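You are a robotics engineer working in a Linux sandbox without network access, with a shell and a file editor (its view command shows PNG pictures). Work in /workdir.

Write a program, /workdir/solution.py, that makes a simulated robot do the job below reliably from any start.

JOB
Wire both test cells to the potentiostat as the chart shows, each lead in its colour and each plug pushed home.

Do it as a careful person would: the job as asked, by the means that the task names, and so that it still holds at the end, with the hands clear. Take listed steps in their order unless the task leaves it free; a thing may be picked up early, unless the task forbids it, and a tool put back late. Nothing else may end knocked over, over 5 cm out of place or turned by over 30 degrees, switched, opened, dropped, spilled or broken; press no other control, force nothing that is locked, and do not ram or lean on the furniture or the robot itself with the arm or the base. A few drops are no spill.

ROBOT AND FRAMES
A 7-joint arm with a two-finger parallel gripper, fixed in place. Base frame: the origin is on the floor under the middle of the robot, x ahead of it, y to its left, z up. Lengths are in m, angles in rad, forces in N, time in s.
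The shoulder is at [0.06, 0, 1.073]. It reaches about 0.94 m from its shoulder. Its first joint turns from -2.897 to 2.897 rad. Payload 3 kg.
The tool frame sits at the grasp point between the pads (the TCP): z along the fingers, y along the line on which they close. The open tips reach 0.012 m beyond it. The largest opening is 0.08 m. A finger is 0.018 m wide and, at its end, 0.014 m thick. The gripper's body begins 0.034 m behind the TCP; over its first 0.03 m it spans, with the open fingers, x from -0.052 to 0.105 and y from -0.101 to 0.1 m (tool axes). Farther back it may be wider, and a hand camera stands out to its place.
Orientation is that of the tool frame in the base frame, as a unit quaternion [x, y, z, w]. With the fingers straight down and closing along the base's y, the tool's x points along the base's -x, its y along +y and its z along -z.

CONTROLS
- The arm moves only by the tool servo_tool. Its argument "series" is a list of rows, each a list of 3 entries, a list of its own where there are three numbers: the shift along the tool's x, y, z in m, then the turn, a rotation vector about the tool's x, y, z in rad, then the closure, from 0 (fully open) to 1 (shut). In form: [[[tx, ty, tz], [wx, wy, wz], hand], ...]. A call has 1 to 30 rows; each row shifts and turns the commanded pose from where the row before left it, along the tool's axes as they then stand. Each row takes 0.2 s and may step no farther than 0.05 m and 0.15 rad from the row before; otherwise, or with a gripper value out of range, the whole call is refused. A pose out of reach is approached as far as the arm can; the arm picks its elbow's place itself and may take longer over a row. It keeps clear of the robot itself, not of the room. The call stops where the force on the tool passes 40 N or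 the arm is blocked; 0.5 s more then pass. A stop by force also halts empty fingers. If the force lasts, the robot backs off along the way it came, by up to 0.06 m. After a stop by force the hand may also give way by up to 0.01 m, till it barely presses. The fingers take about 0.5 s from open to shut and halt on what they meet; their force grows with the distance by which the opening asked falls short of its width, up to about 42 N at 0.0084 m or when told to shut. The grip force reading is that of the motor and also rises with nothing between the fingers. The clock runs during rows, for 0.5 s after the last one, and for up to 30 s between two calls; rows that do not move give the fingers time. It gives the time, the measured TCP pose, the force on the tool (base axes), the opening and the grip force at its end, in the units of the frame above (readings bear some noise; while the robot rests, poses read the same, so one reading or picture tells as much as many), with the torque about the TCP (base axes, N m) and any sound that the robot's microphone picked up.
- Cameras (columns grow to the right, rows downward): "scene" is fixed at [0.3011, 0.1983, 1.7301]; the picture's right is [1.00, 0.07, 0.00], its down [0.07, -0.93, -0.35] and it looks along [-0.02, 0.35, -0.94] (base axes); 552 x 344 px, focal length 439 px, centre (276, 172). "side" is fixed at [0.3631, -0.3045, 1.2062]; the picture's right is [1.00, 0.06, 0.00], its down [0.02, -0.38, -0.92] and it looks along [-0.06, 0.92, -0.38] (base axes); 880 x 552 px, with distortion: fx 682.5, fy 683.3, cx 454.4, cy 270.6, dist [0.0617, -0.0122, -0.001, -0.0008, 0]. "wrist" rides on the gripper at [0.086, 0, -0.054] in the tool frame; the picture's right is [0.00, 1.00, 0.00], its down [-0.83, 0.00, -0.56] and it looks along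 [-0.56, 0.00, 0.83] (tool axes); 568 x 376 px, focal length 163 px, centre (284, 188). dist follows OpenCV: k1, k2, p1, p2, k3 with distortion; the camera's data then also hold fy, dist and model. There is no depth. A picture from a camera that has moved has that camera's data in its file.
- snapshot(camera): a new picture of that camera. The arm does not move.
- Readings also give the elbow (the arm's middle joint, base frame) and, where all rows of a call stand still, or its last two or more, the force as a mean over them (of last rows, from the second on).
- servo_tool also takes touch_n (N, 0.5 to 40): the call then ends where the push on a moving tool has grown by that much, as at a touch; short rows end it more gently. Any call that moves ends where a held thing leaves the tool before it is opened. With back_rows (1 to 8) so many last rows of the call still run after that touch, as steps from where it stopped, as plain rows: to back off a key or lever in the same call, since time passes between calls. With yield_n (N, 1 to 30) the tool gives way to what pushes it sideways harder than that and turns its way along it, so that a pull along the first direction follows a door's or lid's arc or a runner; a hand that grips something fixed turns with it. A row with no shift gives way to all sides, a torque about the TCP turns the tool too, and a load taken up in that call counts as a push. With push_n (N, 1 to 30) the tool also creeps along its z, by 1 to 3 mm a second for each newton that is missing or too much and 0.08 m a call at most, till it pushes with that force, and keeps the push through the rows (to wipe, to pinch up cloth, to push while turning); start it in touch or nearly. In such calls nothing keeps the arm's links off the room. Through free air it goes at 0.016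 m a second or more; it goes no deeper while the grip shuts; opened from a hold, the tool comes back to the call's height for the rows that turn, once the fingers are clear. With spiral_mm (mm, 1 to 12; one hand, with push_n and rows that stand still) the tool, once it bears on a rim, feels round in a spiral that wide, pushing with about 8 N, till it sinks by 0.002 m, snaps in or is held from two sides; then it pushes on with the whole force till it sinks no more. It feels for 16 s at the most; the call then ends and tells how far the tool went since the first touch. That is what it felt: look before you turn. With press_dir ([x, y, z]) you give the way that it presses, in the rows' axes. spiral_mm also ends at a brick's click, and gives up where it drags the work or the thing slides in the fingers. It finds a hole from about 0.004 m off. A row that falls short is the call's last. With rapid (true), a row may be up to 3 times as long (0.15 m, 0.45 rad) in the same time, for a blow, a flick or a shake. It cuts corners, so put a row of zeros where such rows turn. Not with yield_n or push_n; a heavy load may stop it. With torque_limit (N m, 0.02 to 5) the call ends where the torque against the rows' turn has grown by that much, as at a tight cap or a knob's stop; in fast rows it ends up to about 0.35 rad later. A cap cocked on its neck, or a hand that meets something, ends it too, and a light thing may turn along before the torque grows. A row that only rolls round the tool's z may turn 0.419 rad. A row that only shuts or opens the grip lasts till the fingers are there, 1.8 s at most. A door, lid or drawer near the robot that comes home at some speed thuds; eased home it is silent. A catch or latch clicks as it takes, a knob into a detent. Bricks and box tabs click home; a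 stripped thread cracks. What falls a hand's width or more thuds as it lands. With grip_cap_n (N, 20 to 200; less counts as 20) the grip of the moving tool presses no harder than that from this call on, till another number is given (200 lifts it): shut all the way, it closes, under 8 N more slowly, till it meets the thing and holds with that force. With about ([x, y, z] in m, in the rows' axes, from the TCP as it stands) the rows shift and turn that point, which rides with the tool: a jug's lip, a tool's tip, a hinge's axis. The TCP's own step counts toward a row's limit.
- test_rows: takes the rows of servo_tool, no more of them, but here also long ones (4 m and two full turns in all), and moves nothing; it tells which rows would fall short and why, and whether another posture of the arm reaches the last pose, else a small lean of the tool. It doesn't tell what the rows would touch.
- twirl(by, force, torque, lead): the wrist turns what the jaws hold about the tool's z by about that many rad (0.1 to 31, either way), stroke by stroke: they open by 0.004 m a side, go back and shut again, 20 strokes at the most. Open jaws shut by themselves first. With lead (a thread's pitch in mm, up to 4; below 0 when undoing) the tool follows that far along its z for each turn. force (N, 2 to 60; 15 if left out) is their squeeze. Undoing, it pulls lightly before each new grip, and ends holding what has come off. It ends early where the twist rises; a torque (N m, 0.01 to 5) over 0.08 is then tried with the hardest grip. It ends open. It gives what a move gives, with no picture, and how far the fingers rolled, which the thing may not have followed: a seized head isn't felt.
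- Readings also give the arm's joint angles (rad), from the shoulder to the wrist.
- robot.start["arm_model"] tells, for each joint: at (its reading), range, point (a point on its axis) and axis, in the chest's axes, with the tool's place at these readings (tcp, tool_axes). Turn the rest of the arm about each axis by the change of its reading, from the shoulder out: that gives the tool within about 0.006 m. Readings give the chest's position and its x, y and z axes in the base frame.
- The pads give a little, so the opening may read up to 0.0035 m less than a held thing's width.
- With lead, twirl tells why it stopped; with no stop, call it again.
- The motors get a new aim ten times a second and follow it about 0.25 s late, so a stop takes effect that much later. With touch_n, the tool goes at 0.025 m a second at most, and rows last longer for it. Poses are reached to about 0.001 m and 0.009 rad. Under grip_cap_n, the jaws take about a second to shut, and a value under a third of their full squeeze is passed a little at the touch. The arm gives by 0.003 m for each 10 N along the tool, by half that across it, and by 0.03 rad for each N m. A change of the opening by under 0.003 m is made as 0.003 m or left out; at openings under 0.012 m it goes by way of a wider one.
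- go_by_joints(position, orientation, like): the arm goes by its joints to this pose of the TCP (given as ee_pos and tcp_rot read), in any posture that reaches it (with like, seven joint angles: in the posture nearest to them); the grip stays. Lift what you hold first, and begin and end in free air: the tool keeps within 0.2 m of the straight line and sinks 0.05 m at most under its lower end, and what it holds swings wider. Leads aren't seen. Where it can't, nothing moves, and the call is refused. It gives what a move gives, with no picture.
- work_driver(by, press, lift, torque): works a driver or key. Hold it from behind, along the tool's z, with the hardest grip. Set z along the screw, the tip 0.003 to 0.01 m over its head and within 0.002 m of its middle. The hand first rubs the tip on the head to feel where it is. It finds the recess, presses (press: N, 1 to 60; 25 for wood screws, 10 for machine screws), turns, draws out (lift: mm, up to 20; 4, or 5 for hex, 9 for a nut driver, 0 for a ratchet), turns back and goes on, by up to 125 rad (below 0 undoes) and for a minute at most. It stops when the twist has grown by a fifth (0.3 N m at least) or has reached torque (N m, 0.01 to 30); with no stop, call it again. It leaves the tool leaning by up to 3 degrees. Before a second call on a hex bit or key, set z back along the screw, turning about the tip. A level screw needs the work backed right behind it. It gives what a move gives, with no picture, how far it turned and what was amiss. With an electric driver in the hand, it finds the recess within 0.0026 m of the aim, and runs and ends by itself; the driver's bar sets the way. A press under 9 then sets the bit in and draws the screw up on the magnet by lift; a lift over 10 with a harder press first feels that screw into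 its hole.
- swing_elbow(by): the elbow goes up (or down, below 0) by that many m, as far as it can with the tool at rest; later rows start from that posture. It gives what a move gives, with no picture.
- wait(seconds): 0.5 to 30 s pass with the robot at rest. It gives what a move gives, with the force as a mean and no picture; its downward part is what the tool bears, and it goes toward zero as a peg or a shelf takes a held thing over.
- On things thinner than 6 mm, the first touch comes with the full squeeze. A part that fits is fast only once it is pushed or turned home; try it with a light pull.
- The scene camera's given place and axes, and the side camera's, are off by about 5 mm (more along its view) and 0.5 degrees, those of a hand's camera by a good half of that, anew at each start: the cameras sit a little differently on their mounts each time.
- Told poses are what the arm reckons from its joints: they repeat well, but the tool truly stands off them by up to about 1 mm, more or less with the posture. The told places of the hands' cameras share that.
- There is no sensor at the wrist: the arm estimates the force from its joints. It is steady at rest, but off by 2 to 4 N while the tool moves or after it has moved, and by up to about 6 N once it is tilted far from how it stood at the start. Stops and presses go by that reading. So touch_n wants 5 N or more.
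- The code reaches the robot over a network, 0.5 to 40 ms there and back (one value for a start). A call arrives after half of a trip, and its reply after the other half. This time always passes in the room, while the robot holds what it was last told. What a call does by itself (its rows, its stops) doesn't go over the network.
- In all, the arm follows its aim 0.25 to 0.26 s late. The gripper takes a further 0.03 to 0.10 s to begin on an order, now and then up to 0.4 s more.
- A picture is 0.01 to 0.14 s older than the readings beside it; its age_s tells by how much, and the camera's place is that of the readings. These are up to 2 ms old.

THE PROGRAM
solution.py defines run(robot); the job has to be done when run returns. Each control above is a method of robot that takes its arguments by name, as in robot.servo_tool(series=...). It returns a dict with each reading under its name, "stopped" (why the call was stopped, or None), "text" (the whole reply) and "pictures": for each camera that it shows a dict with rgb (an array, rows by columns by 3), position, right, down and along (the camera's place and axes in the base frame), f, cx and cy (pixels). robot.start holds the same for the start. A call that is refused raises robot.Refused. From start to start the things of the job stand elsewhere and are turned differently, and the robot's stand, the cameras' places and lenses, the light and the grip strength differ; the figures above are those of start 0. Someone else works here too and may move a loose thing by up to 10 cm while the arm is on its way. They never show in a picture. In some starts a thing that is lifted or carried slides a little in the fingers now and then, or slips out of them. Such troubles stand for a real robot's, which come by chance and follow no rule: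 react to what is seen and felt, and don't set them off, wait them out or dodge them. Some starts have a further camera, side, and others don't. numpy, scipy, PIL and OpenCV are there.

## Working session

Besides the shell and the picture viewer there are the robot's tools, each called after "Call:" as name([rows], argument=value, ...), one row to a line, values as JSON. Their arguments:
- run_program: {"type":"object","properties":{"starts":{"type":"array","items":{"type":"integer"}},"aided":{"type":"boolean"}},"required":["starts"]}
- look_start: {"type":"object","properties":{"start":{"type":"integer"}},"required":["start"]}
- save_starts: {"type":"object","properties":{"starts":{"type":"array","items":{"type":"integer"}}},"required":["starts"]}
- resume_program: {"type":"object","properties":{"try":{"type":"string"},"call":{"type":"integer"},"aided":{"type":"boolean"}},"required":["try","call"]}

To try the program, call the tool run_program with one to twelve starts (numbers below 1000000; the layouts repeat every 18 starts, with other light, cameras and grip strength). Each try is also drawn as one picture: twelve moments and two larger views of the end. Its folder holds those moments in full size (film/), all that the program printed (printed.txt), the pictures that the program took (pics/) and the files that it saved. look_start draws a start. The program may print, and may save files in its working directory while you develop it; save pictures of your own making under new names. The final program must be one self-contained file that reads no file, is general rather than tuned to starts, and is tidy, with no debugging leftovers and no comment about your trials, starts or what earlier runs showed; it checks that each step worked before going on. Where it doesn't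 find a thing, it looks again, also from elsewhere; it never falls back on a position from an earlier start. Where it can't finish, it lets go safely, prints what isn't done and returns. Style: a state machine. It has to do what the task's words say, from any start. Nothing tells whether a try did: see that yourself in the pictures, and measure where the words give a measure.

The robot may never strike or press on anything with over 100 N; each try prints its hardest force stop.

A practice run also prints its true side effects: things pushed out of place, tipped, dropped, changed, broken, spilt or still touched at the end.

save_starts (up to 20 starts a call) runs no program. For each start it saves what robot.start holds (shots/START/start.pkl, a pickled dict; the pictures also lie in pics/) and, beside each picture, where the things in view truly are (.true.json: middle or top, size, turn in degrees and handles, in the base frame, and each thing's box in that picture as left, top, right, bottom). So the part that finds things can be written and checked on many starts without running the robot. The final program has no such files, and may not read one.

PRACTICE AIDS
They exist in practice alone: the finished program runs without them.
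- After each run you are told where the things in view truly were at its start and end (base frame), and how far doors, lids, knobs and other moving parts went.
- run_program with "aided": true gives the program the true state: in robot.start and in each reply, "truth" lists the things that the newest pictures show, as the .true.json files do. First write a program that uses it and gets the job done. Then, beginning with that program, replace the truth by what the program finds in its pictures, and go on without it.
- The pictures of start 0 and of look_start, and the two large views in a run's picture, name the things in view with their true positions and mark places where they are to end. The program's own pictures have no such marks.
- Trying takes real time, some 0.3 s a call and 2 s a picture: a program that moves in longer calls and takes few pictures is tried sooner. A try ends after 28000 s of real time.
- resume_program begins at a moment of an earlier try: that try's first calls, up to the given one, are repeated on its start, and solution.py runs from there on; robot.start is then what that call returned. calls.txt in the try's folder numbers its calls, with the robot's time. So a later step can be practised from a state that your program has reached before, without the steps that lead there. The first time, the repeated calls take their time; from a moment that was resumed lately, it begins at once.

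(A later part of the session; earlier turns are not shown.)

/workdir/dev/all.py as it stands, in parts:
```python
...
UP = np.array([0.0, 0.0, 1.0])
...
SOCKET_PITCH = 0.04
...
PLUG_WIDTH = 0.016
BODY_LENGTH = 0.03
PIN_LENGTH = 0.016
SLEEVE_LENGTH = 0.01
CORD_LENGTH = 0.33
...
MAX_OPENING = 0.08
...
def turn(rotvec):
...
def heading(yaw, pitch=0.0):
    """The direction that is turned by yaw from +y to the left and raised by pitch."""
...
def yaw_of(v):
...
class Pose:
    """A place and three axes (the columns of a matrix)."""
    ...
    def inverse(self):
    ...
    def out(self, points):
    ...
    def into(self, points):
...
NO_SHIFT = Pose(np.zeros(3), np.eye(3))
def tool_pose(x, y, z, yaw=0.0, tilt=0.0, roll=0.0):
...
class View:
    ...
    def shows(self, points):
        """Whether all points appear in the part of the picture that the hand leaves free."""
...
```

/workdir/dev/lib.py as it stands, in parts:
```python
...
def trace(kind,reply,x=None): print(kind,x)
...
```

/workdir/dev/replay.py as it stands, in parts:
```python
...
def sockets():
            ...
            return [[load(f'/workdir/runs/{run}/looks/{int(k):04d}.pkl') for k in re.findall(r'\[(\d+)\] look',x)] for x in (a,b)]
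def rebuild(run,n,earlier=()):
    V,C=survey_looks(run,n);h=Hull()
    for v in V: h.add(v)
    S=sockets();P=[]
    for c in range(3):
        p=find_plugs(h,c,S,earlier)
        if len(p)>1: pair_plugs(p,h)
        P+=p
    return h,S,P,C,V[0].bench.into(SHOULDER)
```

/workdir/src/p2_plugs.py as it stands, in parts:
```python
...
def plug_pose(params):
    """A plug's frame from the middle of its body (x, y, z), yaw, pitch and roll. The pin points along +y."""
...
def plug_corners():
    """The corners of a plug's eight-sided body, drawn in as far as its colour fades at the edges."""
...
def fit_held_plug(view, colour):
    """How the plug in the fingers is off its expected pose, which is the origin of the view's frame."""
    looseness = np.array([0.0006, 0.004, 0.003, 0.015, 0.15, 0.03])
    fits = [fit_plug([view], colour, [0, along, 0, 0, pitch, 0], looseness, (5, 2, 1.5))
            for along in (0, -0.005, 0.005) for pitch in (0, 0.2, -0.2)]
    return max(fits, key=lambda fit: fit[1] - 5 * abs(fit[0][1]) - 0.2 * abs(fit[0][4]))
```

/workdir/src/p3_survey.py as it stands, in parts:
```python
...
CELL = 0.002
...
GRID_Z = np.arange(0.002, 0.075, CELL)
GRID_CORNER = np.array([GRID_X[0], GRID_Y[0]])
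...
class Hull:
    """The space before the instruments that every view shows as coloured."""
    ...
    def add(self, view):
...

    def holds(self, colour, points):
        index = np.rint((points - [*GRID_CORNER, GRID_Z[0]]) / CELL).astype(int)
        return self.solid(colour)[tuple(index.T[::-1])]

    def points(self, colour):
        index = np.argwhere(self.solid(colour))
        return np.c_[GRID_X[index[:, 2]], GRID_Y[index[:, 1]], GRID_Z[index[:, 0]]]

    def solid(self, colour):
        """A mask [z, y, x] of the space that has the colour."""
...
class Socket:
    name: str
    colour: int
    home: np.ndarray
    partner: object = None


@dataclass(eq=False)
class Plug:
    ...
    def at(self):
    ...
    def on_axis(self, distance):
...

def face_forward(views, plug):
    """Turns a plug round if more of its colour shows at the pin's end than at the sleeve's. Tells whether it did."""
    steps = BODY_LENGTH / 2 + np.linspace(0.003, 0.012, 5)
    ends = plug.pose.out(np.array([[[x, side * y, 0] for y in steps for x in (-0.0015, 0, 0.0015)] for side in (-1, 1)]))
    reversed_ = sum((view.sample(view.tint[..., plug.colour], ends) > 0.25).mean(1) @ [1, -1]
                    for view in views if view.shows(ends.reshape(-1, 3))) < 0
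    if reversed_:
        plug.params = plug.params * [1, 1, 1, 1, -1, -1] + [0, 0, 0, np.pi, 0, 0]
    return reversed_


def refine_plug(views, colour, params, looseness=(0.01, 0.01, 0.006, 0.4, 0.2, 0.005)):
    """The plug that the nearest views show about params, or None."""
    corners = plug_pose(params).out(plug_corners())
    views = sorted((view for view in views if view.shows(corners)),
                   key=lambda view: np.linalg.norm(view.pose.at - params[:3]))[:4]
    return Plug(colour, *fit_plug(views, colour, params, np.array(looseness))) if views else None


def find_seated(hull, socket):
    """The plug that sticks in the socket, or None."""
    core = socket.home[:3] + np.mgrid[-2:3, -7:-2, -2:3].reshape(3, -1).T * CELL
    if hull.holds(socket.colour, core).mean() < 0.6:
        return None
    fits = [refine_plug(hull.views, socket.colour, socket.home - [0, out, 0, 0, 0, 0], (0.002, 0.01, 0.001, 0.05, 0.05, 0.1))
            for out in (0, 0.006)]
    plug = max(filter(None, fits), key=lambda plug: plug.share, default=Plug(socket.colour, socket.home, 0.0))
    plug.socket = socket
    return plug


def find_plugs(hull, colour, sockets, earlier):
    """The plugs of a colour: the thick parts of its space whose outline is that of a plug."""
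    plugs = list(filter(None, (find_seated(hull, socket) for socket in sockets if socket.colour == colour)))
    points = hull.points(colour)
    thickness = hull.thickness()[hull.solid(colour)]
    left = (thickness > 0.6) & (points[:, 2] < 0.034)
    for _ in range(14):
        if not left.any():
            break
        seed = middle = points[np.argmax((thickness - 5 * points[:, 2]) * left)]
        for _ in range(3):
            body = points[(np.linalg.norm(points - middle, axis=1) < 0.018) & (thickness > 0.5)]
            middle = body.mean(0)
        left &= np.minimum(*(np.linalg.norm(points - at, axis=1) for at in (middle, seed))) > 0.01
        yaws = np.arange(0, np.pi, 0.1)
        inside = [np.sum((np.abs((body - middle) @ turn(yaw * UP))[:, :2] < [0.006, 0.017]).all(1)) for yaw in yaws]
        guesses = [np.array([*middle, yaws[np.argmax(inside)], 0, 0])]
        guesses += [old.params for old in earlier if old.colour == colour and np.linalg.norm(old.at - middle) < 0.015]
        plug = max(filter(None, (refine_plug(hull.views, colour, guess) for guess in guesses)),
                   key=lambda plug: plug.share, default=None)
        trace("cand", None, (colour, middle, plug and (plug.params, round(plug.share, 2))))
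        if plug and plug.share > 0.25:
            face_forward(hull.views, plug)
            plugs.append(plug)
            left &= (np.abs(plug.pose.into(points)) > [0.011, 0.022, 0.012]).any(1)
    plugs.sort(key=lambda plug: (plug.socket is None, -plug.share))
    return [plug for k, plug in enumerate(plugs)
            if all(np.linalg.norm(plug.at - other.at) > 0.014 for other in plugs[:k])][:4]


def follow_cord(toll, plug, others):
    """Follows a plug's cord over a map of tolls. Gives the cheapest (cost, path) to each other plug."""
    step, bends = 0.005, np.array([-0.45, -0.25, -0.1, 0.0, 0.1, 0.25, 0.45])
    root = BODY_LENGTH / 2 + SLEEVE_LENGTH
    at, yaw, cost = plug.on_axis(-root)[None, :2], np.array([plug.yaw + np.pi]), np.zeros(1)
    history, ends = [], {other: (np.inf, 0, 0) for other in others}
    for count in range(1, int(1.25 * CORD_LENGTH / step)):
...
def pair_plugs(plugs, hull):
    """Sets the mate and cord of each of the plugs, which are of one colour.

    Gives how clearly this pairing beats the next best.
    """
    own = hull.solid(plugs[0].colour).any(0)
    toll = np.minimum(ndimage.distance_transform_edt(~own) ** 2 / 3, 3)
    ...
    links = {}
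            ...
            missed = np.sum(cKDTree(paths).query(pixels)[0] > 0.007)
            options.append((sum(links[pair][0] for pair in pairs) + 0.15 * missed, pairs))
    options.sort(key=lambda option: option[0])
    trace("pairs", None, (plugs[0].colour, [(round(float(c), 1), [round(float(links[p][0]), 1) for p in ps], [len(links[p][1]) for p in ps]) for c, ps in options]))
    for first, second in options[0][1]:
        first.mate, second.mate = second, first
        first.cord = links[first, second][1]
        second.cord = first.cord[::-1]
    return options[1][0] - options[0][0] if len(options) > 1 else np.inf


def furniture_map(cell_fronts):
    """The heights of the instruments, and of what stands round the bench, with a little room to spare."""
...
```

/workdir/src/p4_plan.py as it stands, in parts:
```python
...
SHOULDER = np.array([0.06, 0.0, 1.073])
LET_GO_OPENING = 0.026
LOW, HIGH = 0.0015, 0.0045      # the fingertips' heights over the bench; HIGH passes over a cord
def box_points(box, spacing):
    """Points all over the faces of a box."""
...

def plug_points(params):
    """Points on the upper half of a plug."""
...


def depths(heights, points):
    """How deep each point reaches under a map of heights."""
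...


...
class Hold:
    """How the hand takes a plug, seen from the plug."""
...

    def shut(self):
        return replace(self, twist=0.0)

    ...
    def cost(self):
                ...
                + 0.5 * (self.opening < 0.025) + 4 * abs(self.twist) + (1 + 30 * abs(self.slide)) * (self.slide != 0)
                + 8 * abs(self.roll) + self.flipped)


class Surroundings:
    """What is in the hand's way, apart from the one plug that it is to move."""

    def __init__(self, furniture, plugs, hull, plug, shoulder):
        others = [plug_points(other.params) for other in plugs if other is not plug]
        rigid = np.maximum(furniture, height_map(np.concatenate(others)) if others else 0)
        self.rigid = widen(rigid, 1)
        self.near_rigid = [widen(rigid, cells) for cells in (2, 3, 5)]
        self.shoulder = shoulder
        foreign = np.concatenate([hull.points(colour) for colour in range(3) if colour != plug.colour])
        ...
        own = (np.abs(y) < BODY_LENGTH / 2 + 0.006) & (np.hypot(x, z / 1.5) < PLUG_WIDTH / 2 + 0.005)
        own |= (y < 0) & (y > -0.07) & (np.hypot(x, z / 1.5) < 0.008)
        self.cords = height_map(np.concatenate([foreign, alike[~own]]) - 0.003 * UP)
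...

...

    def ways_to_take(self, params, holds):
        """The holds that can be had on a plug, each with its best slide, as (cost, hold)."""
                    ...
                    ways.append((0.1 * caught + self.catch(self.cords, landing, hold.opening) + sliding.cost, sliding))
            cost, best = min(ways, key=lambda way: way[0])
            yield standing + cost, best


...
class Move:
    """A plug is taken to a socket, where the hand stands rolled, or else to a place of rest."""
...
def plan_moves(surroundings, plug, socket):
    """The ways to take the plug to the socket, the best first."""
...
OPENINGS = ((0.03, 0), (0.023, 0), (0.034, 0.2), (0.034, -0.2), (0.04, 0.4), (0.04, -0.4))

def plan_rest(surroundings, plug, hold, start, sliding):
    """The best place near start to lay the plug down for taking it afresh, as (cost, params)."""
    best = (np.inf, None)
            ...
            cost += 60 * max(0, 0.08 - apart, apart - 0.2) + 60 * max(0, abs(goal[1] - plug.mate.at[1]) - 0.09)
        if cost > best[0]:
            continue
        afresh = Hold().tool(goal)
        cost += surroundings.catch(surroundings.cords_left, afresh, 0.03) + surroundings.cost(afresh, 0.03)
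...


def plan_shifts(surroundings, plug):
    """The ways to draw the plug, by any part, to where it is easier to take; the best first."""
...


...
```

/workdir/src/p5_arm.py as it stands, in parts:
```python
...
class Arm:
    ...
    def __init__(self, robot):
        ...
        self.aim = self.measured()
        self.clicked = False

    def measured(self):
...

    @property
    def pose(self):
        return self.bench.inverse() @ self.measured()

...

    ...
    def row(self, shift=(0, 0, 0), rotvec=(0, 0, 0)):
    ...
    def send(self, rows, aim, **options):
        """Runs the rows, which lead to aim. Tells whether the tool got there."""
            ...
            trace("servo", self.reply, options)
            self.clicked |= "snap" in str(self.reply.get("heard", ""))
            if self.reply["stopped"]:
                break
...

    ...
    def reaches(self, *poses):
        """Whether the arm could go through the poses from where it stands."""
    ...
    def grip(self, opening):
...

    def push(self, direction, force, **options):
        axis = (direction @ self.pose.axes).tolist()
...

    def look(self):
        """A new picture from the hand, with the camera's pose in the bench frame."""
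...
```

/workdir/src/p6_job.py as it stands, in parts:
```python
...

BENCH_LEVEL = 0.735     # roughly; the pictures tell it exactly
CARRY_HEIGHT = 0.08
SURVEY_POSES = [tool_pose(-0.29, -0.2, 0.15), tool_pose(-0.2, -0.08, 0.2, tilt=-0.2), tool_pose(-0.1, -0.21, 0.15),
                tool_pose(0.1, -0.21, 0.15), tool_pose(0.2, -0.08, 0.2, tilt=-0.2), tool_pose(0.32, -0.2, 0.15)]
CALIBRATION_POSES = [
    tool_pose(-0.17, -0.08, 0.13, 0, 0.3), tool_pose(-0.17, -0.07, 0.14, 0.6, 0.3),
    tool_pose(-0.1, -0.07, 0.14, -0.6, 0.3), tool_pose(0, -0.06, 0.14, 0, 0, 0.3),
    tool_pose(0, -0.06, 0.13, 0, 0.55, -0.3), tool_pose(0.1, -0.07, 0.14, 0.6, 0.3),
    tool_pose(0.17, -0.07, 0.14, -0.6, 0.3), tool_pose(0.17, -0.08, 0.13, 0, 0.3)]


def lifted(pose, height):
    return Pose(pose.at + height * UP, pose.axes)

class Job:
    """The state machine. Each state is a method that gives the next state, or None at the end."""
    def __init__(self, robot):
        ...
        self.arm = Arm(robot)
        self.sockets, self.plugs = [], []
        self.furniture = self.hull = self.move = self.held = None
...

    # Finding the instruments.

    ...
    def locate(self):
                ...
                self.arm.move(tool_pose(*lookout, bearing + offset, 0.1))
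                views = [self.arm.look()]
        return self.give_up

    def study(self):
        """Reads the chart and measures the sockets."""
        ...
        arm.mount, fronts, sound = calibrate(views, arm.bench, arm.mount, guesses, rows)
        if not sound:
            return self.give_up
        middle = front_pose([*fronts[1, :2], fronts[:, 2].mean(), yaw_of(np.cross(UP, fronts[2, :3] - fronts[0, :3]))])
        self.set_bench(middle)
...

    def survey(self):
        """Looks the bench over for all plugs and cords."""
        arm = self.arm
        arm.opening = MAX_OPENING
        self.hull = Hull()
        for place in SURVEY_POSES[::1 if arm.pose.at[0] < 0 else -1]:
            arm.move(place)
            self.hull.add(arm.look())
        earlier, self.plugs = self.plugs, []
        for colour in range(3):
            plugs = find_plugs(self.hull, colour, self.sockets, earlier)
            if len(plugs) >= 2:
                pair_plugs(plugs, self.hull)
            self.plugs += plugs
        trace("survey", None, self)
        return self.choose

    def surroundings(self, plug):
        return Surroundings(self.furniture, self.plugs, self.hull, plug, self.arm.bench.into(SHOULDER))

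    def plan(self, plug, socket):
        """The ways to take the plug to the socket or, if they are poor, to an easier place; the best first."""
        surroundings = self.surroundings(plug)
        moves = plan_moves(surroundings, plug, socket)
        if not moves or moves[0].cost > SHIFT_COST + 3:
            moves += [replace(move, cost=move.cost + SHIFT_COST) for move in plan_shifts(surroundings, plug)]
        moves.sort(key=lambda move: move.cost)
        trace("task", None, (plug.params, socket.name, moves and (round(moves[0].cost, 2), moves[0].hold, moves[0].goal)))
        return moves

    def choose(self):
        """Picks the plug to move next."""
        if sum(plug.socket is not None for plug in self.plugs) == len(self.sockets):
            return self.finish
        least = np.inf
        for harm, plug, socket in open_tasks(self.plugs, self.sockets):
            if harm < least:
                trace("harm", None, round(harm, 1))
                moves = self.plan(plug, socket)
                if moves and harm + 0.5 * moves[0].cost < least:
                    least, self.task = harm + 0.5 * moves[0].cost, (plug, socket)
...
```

```bash
cd /workdir; cp -r src src_008; python - <<'E'
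def edit(p,*pairs):
    s=open(p).read()
    for a,b in pairs:
        if isinstance(a,tuple):
            i=s.index(a[0]);j=s.index(a[1],i) if a[1] else len(s);s=s[:i]+b+s[j:]
        else:
            assert s.count(a)==1,(p,a,s.count(a));s=s.replace(a,b)
    open(p,'w').write(s)

edit('src/p2_plugs.py',('''    looseness = np.array([0.0006''','''    view.tint = np.minimum(view.tint, 0.3) * np.eye(3, dtype=np.float32)[colour]    # pale faces count, other colours don't
    looseness = np.array([0.0006'''))

edit('src/p3_survey.py',
(('    def holds(self','    def points('),'''    def holds(self, colour, points):
        """How far the points lie in the colour (0 to 1). Those hidden by another colour count half."""
        index = np.rint((points - [*GRID_CORNER, GRID_Z[0]]) / CELL).astype(int)[:, ::-1]
        index = tuple(np.clip(index, 0, np.array(self.seen.shape) - 1).T)
        return np.mean(~self.empty[index] * (0.5 + 0.5 * self.votes[..., colour][index] / np.maximum(self.seen[index], 1)))

'''),
('''    partner: object = None
''','''    partner: object = None
    clicked: bool = False
'''),
(('def face_forward','def refine_plug'),'''def face_forward(hull, plug):
    """Turns a plug round if its coloured sleeve shows where the bare pin should be."""
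    steps = BODY_LENGTH / 2 + np.linspace(0.004, SLEEVE_LENGTH, 4)
    behind, ahead = (hull.holds(plug.colour, plug.on_axis(side * steps)) for side in (-1, 1))
    if ahead > behind + 0.15:
        plug.params = plug.params * [1, 1, 1, 1, -1, -1] + [0, 0, 0, np.pi, 0, 0]


'''),
('hull.holds(socket.colour, core).mean() < 0.6','hull.holds(socket.colour, core) < 0.6'),
(('def find_plugs','def follow_cord'),'''def fit_loose(hull, colour, body, earlier):
    """The plug that best explains the points of a thick part of the hull, or None."""
    middle = body.mean(0)
    yaws = np.arange(-1.6, 1.6, 0.1)
    inside = [np.sum((np.abs((body - middle) @ turn(yaw * UP))[:, :2] < [0.006, 0.017]).all(1)) for yaw in yaws]
    guess = np.array([*middle, yaws[np.argmax(inside)], 0, 0])
    guesses = [old.params for old in earlier if old.colour == colour and np.linalg.norm(old.at - middle) < 0.015]
    guesses += [np.r_[plug_pose(guess).out(np.array([aside, ahead, 0])), guess[3:]]
                for aside, ahead in ((0, 0), (0.008, 0), (-0.008, 0), (0, 0.008), (0, -0.008))]
    best = None
    for plug in (refine_plug(hull.views, colour, guess) for guess in guesses):
        if plug and plug.share > (best.share + 0.03 if best else 0.25):
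            best = plug
            if best.share > 0.7:
                break
    return best


def find_plugs(hull, colour, sockets, earlier):
    """The plugs of a colour: the thick parts of its space whose outline is that of a plug."""
    plugs = list(filter(None, (find_seated(hull, socket) for socket in sockets if socket.colour == colour)))
    points = hull.points(colour)
    thickness = hull.thickness()[hull.solid(colour)]
    unclaimed = thickness > 0.5
    untried = (thickness > 0.6) & (points[:, 2] < 0.034)
    for _ in range(14):
        untried &= unclaimed
        if not untried.any() or sum(plug.share > 0.7 or plug.socket is not None for plug in plugs) >= 4:
            break
        seed = middle = points[np.argmax((thickness - 5 * points[:, 2]) * untried)]
        for _ in range(3):
            body = points[(np.linalg.norm(points - middle, axis=1) < 0.018) & unclaimed]
            middle = body.mean(0)
        untried &= np.minimum(*(np.linalg.norm(points - at, axis=1) for at in (middle, seed))) > 0.01
        plug = fit_loose(hull, colour, body, earlier)
        trace("cand", None, (colour, middle, plug and (plug.params, round(plug.share, 2))))
        if plug:
            face_forward(hull, plug)
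            plugs.append(plug)
            unclaimed &= (np.abs(plug.pose.into(points)) > [0.01, 0.022, 0.014]).any(1)
    plugs.sort(key=lambda plug: (plug.socket is None, -plug.share))
    distinct = []
    for plug in plugs:
        if all(np.linalg.norm(plug.at - other.at) > 0.014 for other in distinct):
            distinct.append(plug)
    return distinct[:4]


'''),
('''    """Sets the mate and cord of each of the plugs, which are of one colour.

    Gives how clearly this pairing beats the next best.
    """
''','''    """Sets the mate and cord of those of the plugs, all of one colour, that a cord joins."""
'''),
(('    for first, second in options[0][1]','def furniture_map'),'''    for first, second in options[0][1]:
        cost, path = links[first, second]
        if cost < 400:
            first.mate, second.mate, first.cord, second.cord = second, first, path, path[::-1]


'''),
('sum(links[pair][0] for pair in pairs) + 0.15 * missed','sum(min(links[pair][0], 1000) for pair in pairs) + 0.15 * missed'),
)

edit('src/p4_plan.py',
(('def plug_points','def depths'),'''def plug_points(params, seated=False):
    """Points on the upper half of a plug. A seated one also holds the first stretch of its cord stiffly."""
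    half, tail = PLUG_WIDTH / 2, BODY_LENGTH / 2 + SLEEVE_LENGTH + 0.015 * seated
    body = np.array([[-half, -BODY_LENGTH / 2, 0], [half, BODY_LENGTH / 2, half]])
    spine = np.array([[-0.002, -tail, 0], [0.002, BODY_LENGTH / 2 + PIN_LENGTH, 0.003]])
    return plug_pose([*params[:5], 0]).out(np.concatenate([box_points(body, 0.0015), box_points(spine, 0.0015)]))


def clearance(params, sockets):
    """The room to spare round a loose plug once cords hang between these sockets and their partners."""
    body = plug_pose(params).out(np.outer([-0.015, 0, 0.01], heading(0)))[:, :2]
    angles, least = np.linspace(0, np.pi, 60), np.inf
    for socket in sockets:
        half = (socket.partner.home[0] - socket.home[0]) / 2
        depth = np.sqrt(2 * ((CORD_LENGTH + 2 * SLEEVE_LENGTH) / np.pi) ** 2 - half ** 2)
        loop = np.c_[socket.home[0] + half * (1 - np.cos(angles)), -BODY_LENGTH - depth * np.sin(angles)]
        needed = np.interp(loop[:, 1], [-0.1, -0.06], [0.016, 0.032])
        least = min(least, (np.linalg.norm(loop[:, None] - body, axis=2).min(1) - needed).min())
    return least


'''),
('''    def shut(self):
''','''    def fingertips(self, params):
        """Where the two fingertips land."""
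        return self.tool(params, self.slide).out(np.outer([-0.5, 0.5], [0, self.opening, 0]))

    def shut(self):
'''),
('+ 8 * abs(self.roll) + self.flipped)','+ 8 * abs(self.roll) + 3 * self.flipped)'),
('''    def __init__(self, furniture, plugs, hull, plug, shoulder):
        others = [plug_points(other.params) for other in plugs if other is not plug]
''','''    def __init__(self, furniture, plugs, hull, plug, shoulder, mishaps):
        others = [plug_points(other.params, other.socket is not None) for other in plugs if other is not plug]
'''),
('self.shoulder = shoulder','self.shoulder, self.mishaps = shoulder, mishaps'),
('(y > -0.07)','(y > -0.09)'),
('''            cost, best = min(ways, key=lambda way: way[0])
''','''            cost, best = min(((cost + self.wariness(way.fingertips(params)), way) for cost, way in ways), key=lambda way: way[0])
'''),
('''    def ways_to_take(''','''    def wariness(self, fingertips):
        """The cost of landing much as in a try that failed."""
        return sum(6 * max(0, 1 - np.linalg.norm(fingertips - failed) / 0.02) for failed in self.mishaps)

    def ways_to_take('''),
('''def plan_rest(surroundings, plug, hold, start, sliding):
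    """The best place near start to lay the plug down for taking it afresh, as (cost, params)."""''','''def plan_rest(surroundings, plug, hold, start, sliding, wires=()):
    """The best place near start to lay the plug for taking it afresh, clear of the wires to come, as (cost, params)."""'''),
('''        if cost > best[0]:
            continue
''','''        if cost < best[0]:
            cost += 300 * max(0, 0.012 - clearance(goal, wires))
        if cost > best[0]:
            continue
'''),
(('def plan_shifts',None),'''def plan_shifts(surroundings, plug, wires=()):
    """The ways to draw the plug, by any part, to where it is easier to take; the best first."""
    alongs = [-0.003, -0.014, -0.026, 0.012, 0.026]
    if plug.cord is not None:
        alongs += [along for along in (-0.045, -0.07)
                   if np.linalg.norm(plug.cord - plug.on_axis(along)[:2], axis=1).min() < 0.005]
    holds = [Hold(lean, along, raised, opening, twist, roll=roll, flipped=flipped)
             for lean in (0.05, 0.25, 0.42) for along in alongs for raised in (LOW, HIGH) for opening, twist in OPENINGS
             for roll, flipped in ((0, False), (0, True), (0.2, False), (-0.2, False))
             if along > -0.03 and not roll or raised == LOW and (along > -0.03 or not roll and not twist)]
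    moves = []
    for cost, hold in sorted(surroundings.ways_to_take([*plug.params[:5], 0], holds), key=lambda way: way[0])[:6]:
        resting, goal = plan_rest(surroundings, plug, hold.shut(), plug.params + [0, 0, 0, hold.twist, 0, 0], True, wires)
        if resting < np.inf:
            moves.append(Move(cost + resting, plug, hold, goal))
    return sorted(moves, key=lambda move: move.cost)


def first_end_harm(plug, socket, wired):
    """How much a lead is disturbed if this end is plugged in first.

    The springy cord shoves the other end if the plug comes towards it, and drags it, perhaps under
    the finished wires, if the plug goes far from it. Ends that change sides leave a curl in the cord.
    """
    side = np.sign(plug.mate.at[0] - plug.at[0])
    apart = side * (plug.mate.at[0] - socket.home[0])
    dragged_to = [socket.home[0] + side * 0.22, -0.08, 0, 0, 0, 0]
    curls = side * (socket.partner.home[0] - socket.home[0]) < 0
    return (200 * max(0, 0.09 - apart) + 100 * max(0, apart - 0.2) + 10 * curls
            + 15 * (apart > 0.22 and clearance(dragged_to, wired) < 0))


def distance_between(lead, wire):
    """How far a lead lies from a pair of sockets. An end that sticks in one of them brings it near."""
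    return (abs(sum(plug.at[0] for plug in lead) - sum(socket.home[0] for socket in wire)) / 2
            - 0.5 * sum(plug.socket in wire for plug in lead))


def open_tasks(plugs, sockets):
    """What could be done next, as (harm, plug, socket), the least harm first.

    A lead that is begun comes first, then the one that lies nearest its sockets. A loose plug whose cord
    could not be followed has no socket: it is only to be moved a little, which may uncover its mate.
    """
    taken = {plug.socket for plug in plugs}
    wired = [socket for socket in sockets if {socket, socket.partner} <= taken]
    tasks = [(40, plug, None) for plug in plugs if not plug.mate and not plug.socket]
    for colour in range(3):
        leads = [(plug, plug.mate) for plug in plugs if plug.colour == colour and plug.mate and plug.at[0] < plug.mate.at[0]]
        wires = [(socket, socket.partner) for socket in sockets
                 if socket.colour == colour and socket.home[0] < socket.partner.home[0]]
        wires = min(itertools.permutations(wires, len(leads)), key=lambda order: sum(map(distance_between, leads, order)))
        for lead, wire in zip(leads, wires):
            for plug, socket in itertools.product(lead, wire):
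                if plug.socket is socket and not socket.clicked:
                    tasks.append((-20, plug, socket))
                elif socket in taken or plug.socket in wire:
                    continue
                elif plug.socket or plug.mate.socket in wire:
                    tasks.append((-10, plug, socket))
                elif not plug.mate.socket and socket.partner not in taken:
                    tasks.append((first_end_harm(plug, socket, wired) + 40 * distance_between(lead, wire), plug, socket))
    return sorted(tasks, key=lambda task: task[0])
'''))

edit('src/p5_arm.py',
('        self.clicked = False\n','        self.sounds = set()\n'),
('''            self.clicked |= "snap" in str(self.reply.get("heard", ""))
''','''            self.sounds |= {sound for sound in ("snap", "pop") if sound in str(self.reply.get("heard", ""))}
'''),
(('    @property\n    def force','    @property\n    def gap'),''),
(('    def push(','    def look('),'''    def push(self, force, rock=0.0, **options):
        """Pushes towards the fronts, while the tool may be rocked up or down."""
        across, ahead, _ = self.pose.axes
        rows = [self.row(rotvec=across * rock / 4)] * 4 + [self.row()] * 2
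        self.send(rows, self.aim, push_n=force, press_dir=ahead.tolist(), **options)
        self.aim = self.measured()

'''))

edit('src/p6_job.py',
(('BENCH_LEVEL','CALIBRATION_POSES'),'''BENCH_LEVEL = 0.735     # roughly; the pictures tell it exactly
CARRY_HEIGHT = 0.08
HELD_GAP = 0.0148       # what the opening reads with a plug's body between the pads
SHIFT_COST = 5
MAX_SETBACKS = 10       # since the last plug went home
SURVEY_POSES = [tool_pose(-0.29, -0.2, 0.15), tool_pose(-0.2, -0.08, 0.2, tilt=-0.2), tool_pose(-0.1, -0.21, 0.15),
                tool_pose(0.1, -0.21, 0.15), tool_pose(0.2, -0.08, 0.2, tilt=-0.2), tool_pose(0.32, -0.2, 0.15)]
FURTHER_POSES = [tool_pose(-0.3, -0.1, 0.14), tool_pose(-0.17, -0.15, 0.13), tool_pose(0, -0.08, 0.14),
                 tool_pose(0.17, -0.15, 0.13), tool_pose(0.36, -0.08, 0.14)]
'''),
(('def lifted','class Job'),'''def shifted(pose, x=0.0, y=0.0, z=0.0):
    return Pose(pose.at + [x, y, z], pose.axes)


'''),
(('        self.sockets, self.plugs = [], []','    # Finding the instruments'),'''        self.sockets, self.plugs, self.mishaps, self.cleared_for = [], [], [], []
        self.furniture = self.hull = self.task = self.move = self.held = self.spot = None
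        self.setbacks = self.most_home = self.tries = 0
        self.look_further = False

    def run(self):
        state = self.locate
        while state:
            trace("STATE", None, state.__name__)
            try:
                state = state()
            except self.robot.Refused as refusal:
                state = self.setback(f"A call was refused: {refusal}")

    def setback(self, what):
        """Notes what went wrong. Gives the state in which to begin afresh."""
        print(what)
        trace("SETBACK", None, what)
        self.setbacks += 1
        if self.setbacks > MAX_SETBACKS:
            return self.give_up
        if self.held:
            return self.put_down
        return self.survey if self.sockets else self.locate if self.arm.bench is NO_SHIFT else self.study

'''),
('''                views = [self.arm.look()]
        return self.give_up
''','''                views = [self.arm.look()]
        return self.setback("The potentiostat was not found.")
'''),
('''        else:
            return self.give_up
        views = [view]''','''        else:
            return self.setback("The chart or the cells could not be made out.")
        views = [view]'''),
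('''        if not sound:
            return self.give_up
''','''        if not sound:
            return self.setback("The sockets could not be measured.")
'''),
(('    def survey(self)',None),'''    def survey(self):
        """Looks the bench over for all plugs and cords."""
        arm = self.arm
        arm.opening = MAX_OPENING
        self.hull = Hull()
        places = SURVEY_POSES + FURTHER_POSES * self.look_further
        for place in sorted(places, key=lambda place: place.at[0], reverse=bool(arm.pose.at[0] > 0)):
            if not arm.move(place) and arm.reply["stopped"]:
                return self.unhook
            self.hull.add(arm.look())
        earlier, self.plugs = self.plugs, []
        for colour in range(3):
            plugs = find_plugs(self.hull, colour, self.sockets, earlier)
            if len(plugs) >= 2:
                pair_plugs(plugs, self.hull)
            self.plugs += plugs
        self.look_further = sum(plug.mate is not None for plug in self.plugs) < len(self.sockets)
        trace("survey", None, self)
        return self.check

    def check(self):
        """Checks which plugs are still home, more strictly if one was heard to come out."""
        slack = 0.0015 if "pop" in self.arm.sounds else 0.005
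        self.arm.sounds.clear()
        home = {plug.socket for plug in self.plugs if plug.socket and plug.at[1] > plug.socket.home[1] - slack}
        for socket in self.sockets:
            socket.clicked &= socket in home
        if len(self.sockets) - len(self.undone()) > self.most_home:
            self.most_home, self.setbacks, self.mishaps = len(self.sockets) - len(self.undone()), 0, []
        return self.choose if self.undone() else self.finish

    def undone(self):
        """The sockets that have no plug home, or whose plug's cord leads to a wrong socket."""
        astray = {plug.socket for plug in self.plugs
                  if plug.socket and plug.mate and plug.mate.socket not in (None, plug.socket.partner)}
        return [socket for socket in self.sockets if not socket.clicked or socket in astray]

    def surroundings(self, plug):
        return Surroundings(self.furniture, self.plugs, self.hull, plug, self.arm.bench.into(SHOULDER), self.mishaps)

    def plan(self, plug, socket):
        """The ways to take the plug to the socket or, if they are poor, to an easier place; the best first.

        With no socket, the plug is only to be got out of the way of the other colours' wires.
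        """
        surroundings = self.surroundings(plug)
        if not socket:
            moves = plan_shifts(surroundings, plug, [other for other in self.sockets if other.colour != plug.colour])
        else:
            moves = plan_moves(surroundings, plug, socket)
            if not plug.socket and (not moves or moves[0].cost > SHIFT_COST + 3):
                moves += [replace(move, cost=move.cost + SHIFT_COST) for move in plan_shifts(surroundings, plug)]
        moves.sort(key=lambda move: move.cost)
        trace("task", None, (plug.params, socket and socket.name, moves and (round(moves[0].cost, 2), moves[0].hold, moves[0].goal)))
        return moves

    def choose(self):
        """Picks the plug to move next."""
        least = np.inf
        for harm, plug, socket in open_tasks(self.plugs, self.sockets):
            if harm < least:
                trace("harm", None, round(harm, 1))
                moves = self.plan(plug, socket)
                if moves and harm + 0.5 * moves[0].cost < least:
                    least, self.task = harm + 0.5 * moves[0].cost, (plug, socket)
        return self.make_room if least < np.inf else self.setback("No plug can be taken as things lie.")

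    def make_room(self):
        """Before a lead is begun, turns to any loose plug that its cord would cover."""
        plug, socket = self.task
        if socket and not plug.socket and not plug.mate.socket:
            for other in self.plugs:
                if (other not in (plug, plug.mate) and not other.socket and clearance(other.params, [socket]) < 0
                        and sum(self.cleared_for.count(end) for end in (socket, socket.partner)) < 3):
                    moves = self.plan(other, None)
                    if moves and moves[0].cost < 14:
                        self.cleared_for.append(socket)
                        self.task = (other, None)
                        break
        return self.inspect

    # Moving one plug.

    def refresh(self, plug, views):
        """Fits the plug anew to close views. Tells whether it is still there."""
        fresh = refine_plug(views, plug.colour, plug.params, (0.003, 0.003, 0.002, 0.1, 0.1, 0.005))
        trace("refresh", None, fresh and (fresh.params - plug.params, round(fresh.share, 2)))
        if not fresh or fresh.share < 0.2:
            return False
        plug.params = fresh.params * [1, 1, 1, 1, 1, 0]
        if plug.at[2] < PLUG_WIDTH / 2 + 0.0015 and abs(plug.params[4]) < 0.07:     # it lies flat on the bench
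            plug.params[[2, 4]] = PLUG_WIDTH / 2, 0
        return True

    def inspect(self):
        """Looks at the plug from close by and settles how to take it."""
        arm, (plug, socket) = self.arm, self.task
        x, y = np.clip(plug.at[0], -0.3, 0.4), min(plug.at[1] + 0.03, -0.06)
        for side in (1, -1) if arm.pose.at[0] > x else (-1, 1):
            arm.move(tool_pose(x + 0.045 * side, y, 0.11, tilt=0.15))
            self.hull.add(arm.look())
        if not self.refresh(plug, self.hull.views[-2:]):
            return self.setback("The plug is no longer where it lay.")
        face_forward(self.hull, plug)
        for move in self.plan(plug, socket)[:12]:
            landing = move.hold.tool(plug.params, move.hold.slide)
            if arm.reaches(*self.way_to(landing), landing, move.hold.tool(plug.params), move.hold.shut().tool(move.goal)):
                self.move = move
                trace("move", None, (plug.params, move.socket and move.socket.name, move.cost, move.hold, move.goal))
                return self.take
            self.mishaps.append(move.hold.fingertips(plug.params))
        return self.setback("The plug is out of reach.")

    def way_to(self, tool):
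        """Waypoints to 5 cm over a pose. The hand turns where it cannot meet the instruments."""
        yaw = yaw_of(-tool.axes[:, 0])
        yaw += 2 * np.pi * (yaw < -2.3)
        x, y = tool.at[0], min(tool.at[1], -0.06 - 0.07 * np.sin(min(abs(yaw), np.pi / 2)))
        return [tool_pose(x, y, 0.11, yaw / 2, 0.25), Pose(np.array([x, y, 0.11]), tool.axes), shifted(tool, z=0.055)]

    def take(self):
        """Lowers the fingers round the plug and shuts them."""
        arm, plug, hold = self.arm, self.move.plug, self.move.hold
        arm.opening = 0.05
        arm.move(*self.way_to(hold.tool(plug.params, hold.slide)))
        view = arm.look()
        if view.shows(plug.pose.out(plug_corners())):
            if not self.refresh(plug, [view]) or not self.refresh(plug, [view, *self.hull.views[-2:]]):
                return self.leave("The plug is no longer where it lay.")
        landing, tool = hold.tool(plug.params, hold.slide), hold.tool(plug.params)
        arm.opening = hold.opening
        arm.move(shifted(landing, z=0.045))
        arm.move(landing, step=0.003, touch_n=7)
        if hold.slide and arm.pose.at[2] < landing.at[2] + 0.003:
            arm.move(tool, step=0.003, touch_n=7)
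        if np.linalg.norm(arm.pose.at - tool.at) > 0.004:
            self.mishaps.append(hold.fingertips(plug.params))
            return self.leave("The fingers met something on their way.")
        arm.grip(0)
        if not (0.001 if abs(hold.along) > 0.02 else HELD_GAP - 0.0015) < arm.gap < HELD_GAP + 0.0015:
            arm.grip(hold.opening)
            self.mishaps.append(hold.fingertips(plug.params))
            return self.leave("The fingers did not shut on the plug alone.")
        self.held = hold.shut().tool(np.zeros(6)).inverse()
        return self.unplug if plug.socket else self.carry if self.move.socket else self.shift

    def tool_at(self, params):
        """Where the tool stands when the held plug has this pose."""
        return plug_pose(params) @ self.held.inverse()

    def held_at(self):
        return (self.arm.pose @ self.held).at

    def shift(self):
        """Draws the plug over the bench to an easier place."""
        arm = self.arm
        arrived = arm.move(shifted(arm.pose, z=0.003), shifted(self.tool_at(self.move.goal), z=0.003), touch_n=8)
        arm.grip(LET_GO_OPENING)
        if not arrived:
            self.mishaps.append(self.move.hold.fingertips(self.move.plug.params))
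        making_room = self.move.plug.mate and not self.task[1]
        return self.leave(None if making_room else "A plug had to be drawn clear first.")

    def unplug(self):
        """Draws a plug that is not home, or in a wrong socket, straight out."""
        self.arm.move(shifted(self.arm.pose, y=-0.025), step=0.003)
        self.arm.sounds.clear()
        self.move.plug.socket.clicked = False
        return self.carry

    def lookout(self):
        """The place for sighting the held plug: beside its socket, whose colour would blur its outline."""
        x = self.move.goal[0]
        return self.tool_at([x + np.copysign(SOCKET_PITCH, self.move.socket.partner.home[0] - x), -0.06, CARRY_HEIGHT, 0, 0, 0])

    def carry(self):
        """Draws the plug from under the sockets, lifts it and takes it near its socket."""
        arm, lookout = self.arm, self.lookout()
        clear = shifted(arm.pose, y=min(0, -0.07 - self.held_at()[1]), z=0.004)
        above = shifted(clear, z=CARRY_HEIGHT - self.held_at()[2])
        way = [clear, above, Pose(np.r_[self.way_to(above)[0].at[:2], above.at[2]], above.axes)]
        if abs(lookout.at[0] - above.at[0]) > 0.1:
            way.append(shifted(lookout, y=-0.05))
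        self.tries = 0
        if arm.move(*way, lookout, touch_n=12):
            return self.sight
        self.mishaps.append(self.move.hold.fingertips(self.move.plug.params))
        return self.setback("The plug caught on something or slipped.")

    def sight(self):
        """Measures how the plug sits in the fingers."""
        view = self.arm.look()
        view.pose = (self.arm.pose @ self.held).inverse() @ view.pose
        params, share = fit_held_plug(view, self.move.plug.colour)
        trace("held", None, (params, share))
        if share < 0.35:
            return self.setback("The plug does not sit in the fingers as it should.")
        self.held = self.held @ plug_pose(params)
        return self.insert

    def insert(self):
        """Feels for the hole and pushes till the plug clicks home. A pin that binds is rocked."""
        arm, goal = self.arm, self.move.goal
        before = self.tool_at(goal - [0, PIN_LENGTH + 0.008, 0, 0, 0, 0])
        over = shifted(before, z=CARRY_HEIGHT - goal[2])
        pin = self.held.out(np.array([0, (BODY_LENGTH + PIN_LENGTH) / 2, 0])).tolist()
        arm.sounds.discard("snap")

        def depth():
            return self.held_at()[1] - goal[1] + PIN_LENGTH

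        if arm.move(over, before, touch_n=8):
            arm.move(self.tool_at(goal), step=0.002, touch_n=8)
            trace("touch", None, self.held_at() - goal[:3])
            if "snap" not in arm.sounds and depth() < 0.005:
                arm.push(20, spiral_mm=4)
            for rock in (0, 0.11, -0.22):
                if "snap" not in arm.sounds and depth() > 0.002 and arm.gap > 0.01:
                    arm.push(24, rock, about=pin)
            trace("pushed", None, ("snap" in arm.sounds, self.held_at() - goal[:3]))
        if "snap" in arm.sounds:
            self.move.socket.clicked = True
            return self.let_go
        self.tries += 1
        arm.move(before, step=0.005)
        arm.move(over, self.lookout())
        return self.sight if self.tries < 3 and arm.gap > 0.01 else self.setback("The plug did not go in.")

    def let_go(self):
        """Opens the fingers and takes them off the seated plug."""
        arm = self.arm
        arm.grip(LET_GO_OPENING)
        arm.move(shifted(arm.pose, y=-0.012, z=0.02), step=0.012)
        return self.leave()

    def put_down(self):
        """Lays a plug that could not be plugged in back on the bench."""
        arm, plug, hold = self.arm, self.move.plug, self.move.hold.shut()
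        if arm.gap > 0.01:
            goal = plan_rest(self.surroundings(plug), plug, hold, np.r_[self.held_at(), 0, 0, 0], False)[1]
            tool = hold.tool([*self.held_at()[:2] - [0, 0.03], PLUG_WIDTH / 2, 0, 0, 0] if goal is None else goal)
            arm.move(shifted(tool, z=arm.pose.at[2] - tool.at[2]), touch_n=10)
            if not arm.move(shifted(arm.pose, z=tool.at[2] + 0.002 - arm.pose.at[2]), step=0.003, touch_n=8):
                arm.move(shifted(arm.pose, z=0.002))
        arm.grip(LET_GO_OPENING)
        return self.leave()

    def leave(self, why=None):
        """Takes the empty hand up, feeling for a cord that may have caught on it. Gives the next state."""
        self.held, self.spot = None, self.arm.pose.at
        onward = self.setback(why) if why else self.survey if self.setbacks <= MAX_SETBACKS else self.give_up
        free = self.arm.move(*self.way_to(self.arm.pose)[::-1], touch_n=7) or not self.arm.reply["stopped"]
        return onward if free else self.unhook

    def unhook(self):
        """Gives a cord that has caught on a finger some slack and tips it off to either side."""
        arm = self.arm
        x = (arm.pose.at if self.spot is None else self.spot)[0]
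        arm.opening = MAX_OPENING
        for side in (0, 1, -1):
            arm.move(tool_pose(x + 0.05 * side, -0.08, 0.09, 0, 0.25, 0.4 * side), touch_n=10)
        arm.move(tool_pose(x, -0.12, 0.16), touch_n=7)
        return self.setback("A cord caught on the hand.")

    # The end.

    def finish(self):
        print("Both cells are wired and all plugs are home.")

    def give_up(self):
        """Lays down what the hand holds and tells what is left."""
        if self.held:
            return self.put_down
        print("Not done:", ", ".join(socket.name for socket in self.undone()) if self.sockets else "all of the wiring")


def run(robot):
    Job(robot).run()
'''))
E
sed -i 's/def rebuild(run,n,earlier=()):/def rebuild(run,n,earlier=()):/' dev/replay.py; dev/mk.sh; cd dev; cat > t14.py <<'E'
from replay import *
import lib,replay
def quiet(*a): pass
lib.trace=quiet
for a in sys.argv[1:]:
    run,n=a.split(':');t=time.time()
    h,S,P,C,sh=rebuild(run,int(n));print(a,f'{time.time()-t:.1f}s')
    for p in P:
        if not p.socket: print('  ',p.colour,np.r_[p.at,p.yaw,p.params[4]],round(p.share,2),p.mate and p.mate.at[:2])
E
python t14.py 008_start2:123 008_start2:223 008_start2:347 008_start2:396 008_start2:454
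```

```text
008_start2:123 4.1s
   0 [-0.338  -0.0836  0.0082  0.3991 -0.0393] 0.84 [-0.2734 -0.0699]
   0 [ 0.2351 -0.0546  0.0079 -0.1069 -0.0077] 0.84 [ 0.1428 -0.0584]
   0 [ 0.1428 -0.0584  0.0077  0.0173 -0.0291] 0.82 [ 0.2351 -0.0546]
   0 [-0.2734 -0.0699  0.0079  0.5531 -0.0232] 0.82 [-0.338  -0.0836]
   1 [ 0.1883 -0.1703  0.0081 -0.3183 -0.0214] 0.62 [ 0.2072 -0.1776]
   1 [ 0.2072 -0.1776  0.0081 -0.0581 -0.0341] 0.58 [ 0.1883 -0.1703]
   2 [-0.0628 -0.0655  0.0082  0.3308 -0.0037] 0.91 [-0.1126 -0.0849]
   2 [ 0.0867 -0.0982  0.0081 -0.4506 -0.0134] 0.86 [ 0.0513 -0.0769]
   2 [ 0.0513 -0.0769  0.0081 -0.5369 -0.0017] 0.86 [ 0.0867 -0.0982]
   2 [-0.1126 -0.0849  0.0083  0.3556 -0.0175] 0.83 [-0.0628 -0.0655]
008_start2:223 3.6s
   0 [-0.338  -0.0837  0.0083  0.3974 -0.0398] 0.84 [-0.2734 -0.0699]
   0 [-0.2734 -0.0699  0.0083  0.5527 -0.0247] 0.82 [-0.338  -0.0837]
   1 [ 0.1935 -0.1778  0.0076 -1.4905 -0.0424] 0.33 [ 0.1977 -0.1644]
   1 [ 0.1977 -0.1644  0.0104 -1.9057  0.2615] 0.26 [ 0.1935 -0.1778]
   2 [-0.0625 -0.0651  0.0082  0.3365  0.0054] 0.91 [-0.1127 -0.0845]
   2 [ 0.0513 -0.0765  0.0079 -0.5474 -0.0001] 0.84 [ 0.0868 -0.098 ]
   2 [-0.1127 -0.0845  0.008   0.3561 -0.0194] 0.83 [-0.0625 -0.0651]
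   2 [ 0.0868 -0.098   0.0079 -0.4487 -0.0195] 0.8 [ 0.0513 -0.0765]
008_start2:347 3.4s
   0 [-0.3375 -0.084   0.0083  0.4196 -0.0409] 0.8 [-0.2734 -0.0684]
   0 [-0.2734 -0.0684  0.0079  0.5069 -0.014 ] 0.74 [-0.3375 -0.084 ]
   1 [ 0.1945 -0.1826  0.0092  1.5466  0.2674] 0.35 None
   1 [ 0.1963 -0.1647  0.0104  1.3007 -0.0565] 0.33 None
008_start2:396 6.1s
   0 [-0.2666 -0.119   0.0079  1.7957  0.0079] 0.45 [-0.2647 -0.1431]
   0 [-0.2647 -0.1431  0.0107  1.3917 -0.0579] 0.38 [-0.2666 -0.119 ]
   1 [ 0.1943 -0.1814  0.0079  1.441   0.1145] 0.38 None
   1 [ 0.1965 -0.1646  0.0107  1.2864 -0.0258] 0.33 None
   2 [-0.1775 -0.1557  0.0133  0.8433  0.2092] 0.7 [-0.0801 -0.0175]
008_start2:454 5.5s
   0 [-0.2733 -0.1229  0.0092  1.7697 -0.1111] 0.55 [-0.2703 -0.1446]
   0 [-0.2703 -0.1446  0.0111 -1.3829 -0.0142] 0.34 [-0.2733 -0.1229]
   1 [ 0.1951 -0.1816  0.0098 -1.5793 -0.0588] 0.32 None
   1 [ 0.1962 -0.1644  0.0107  1.294  -0.0371] 0.32 None
```

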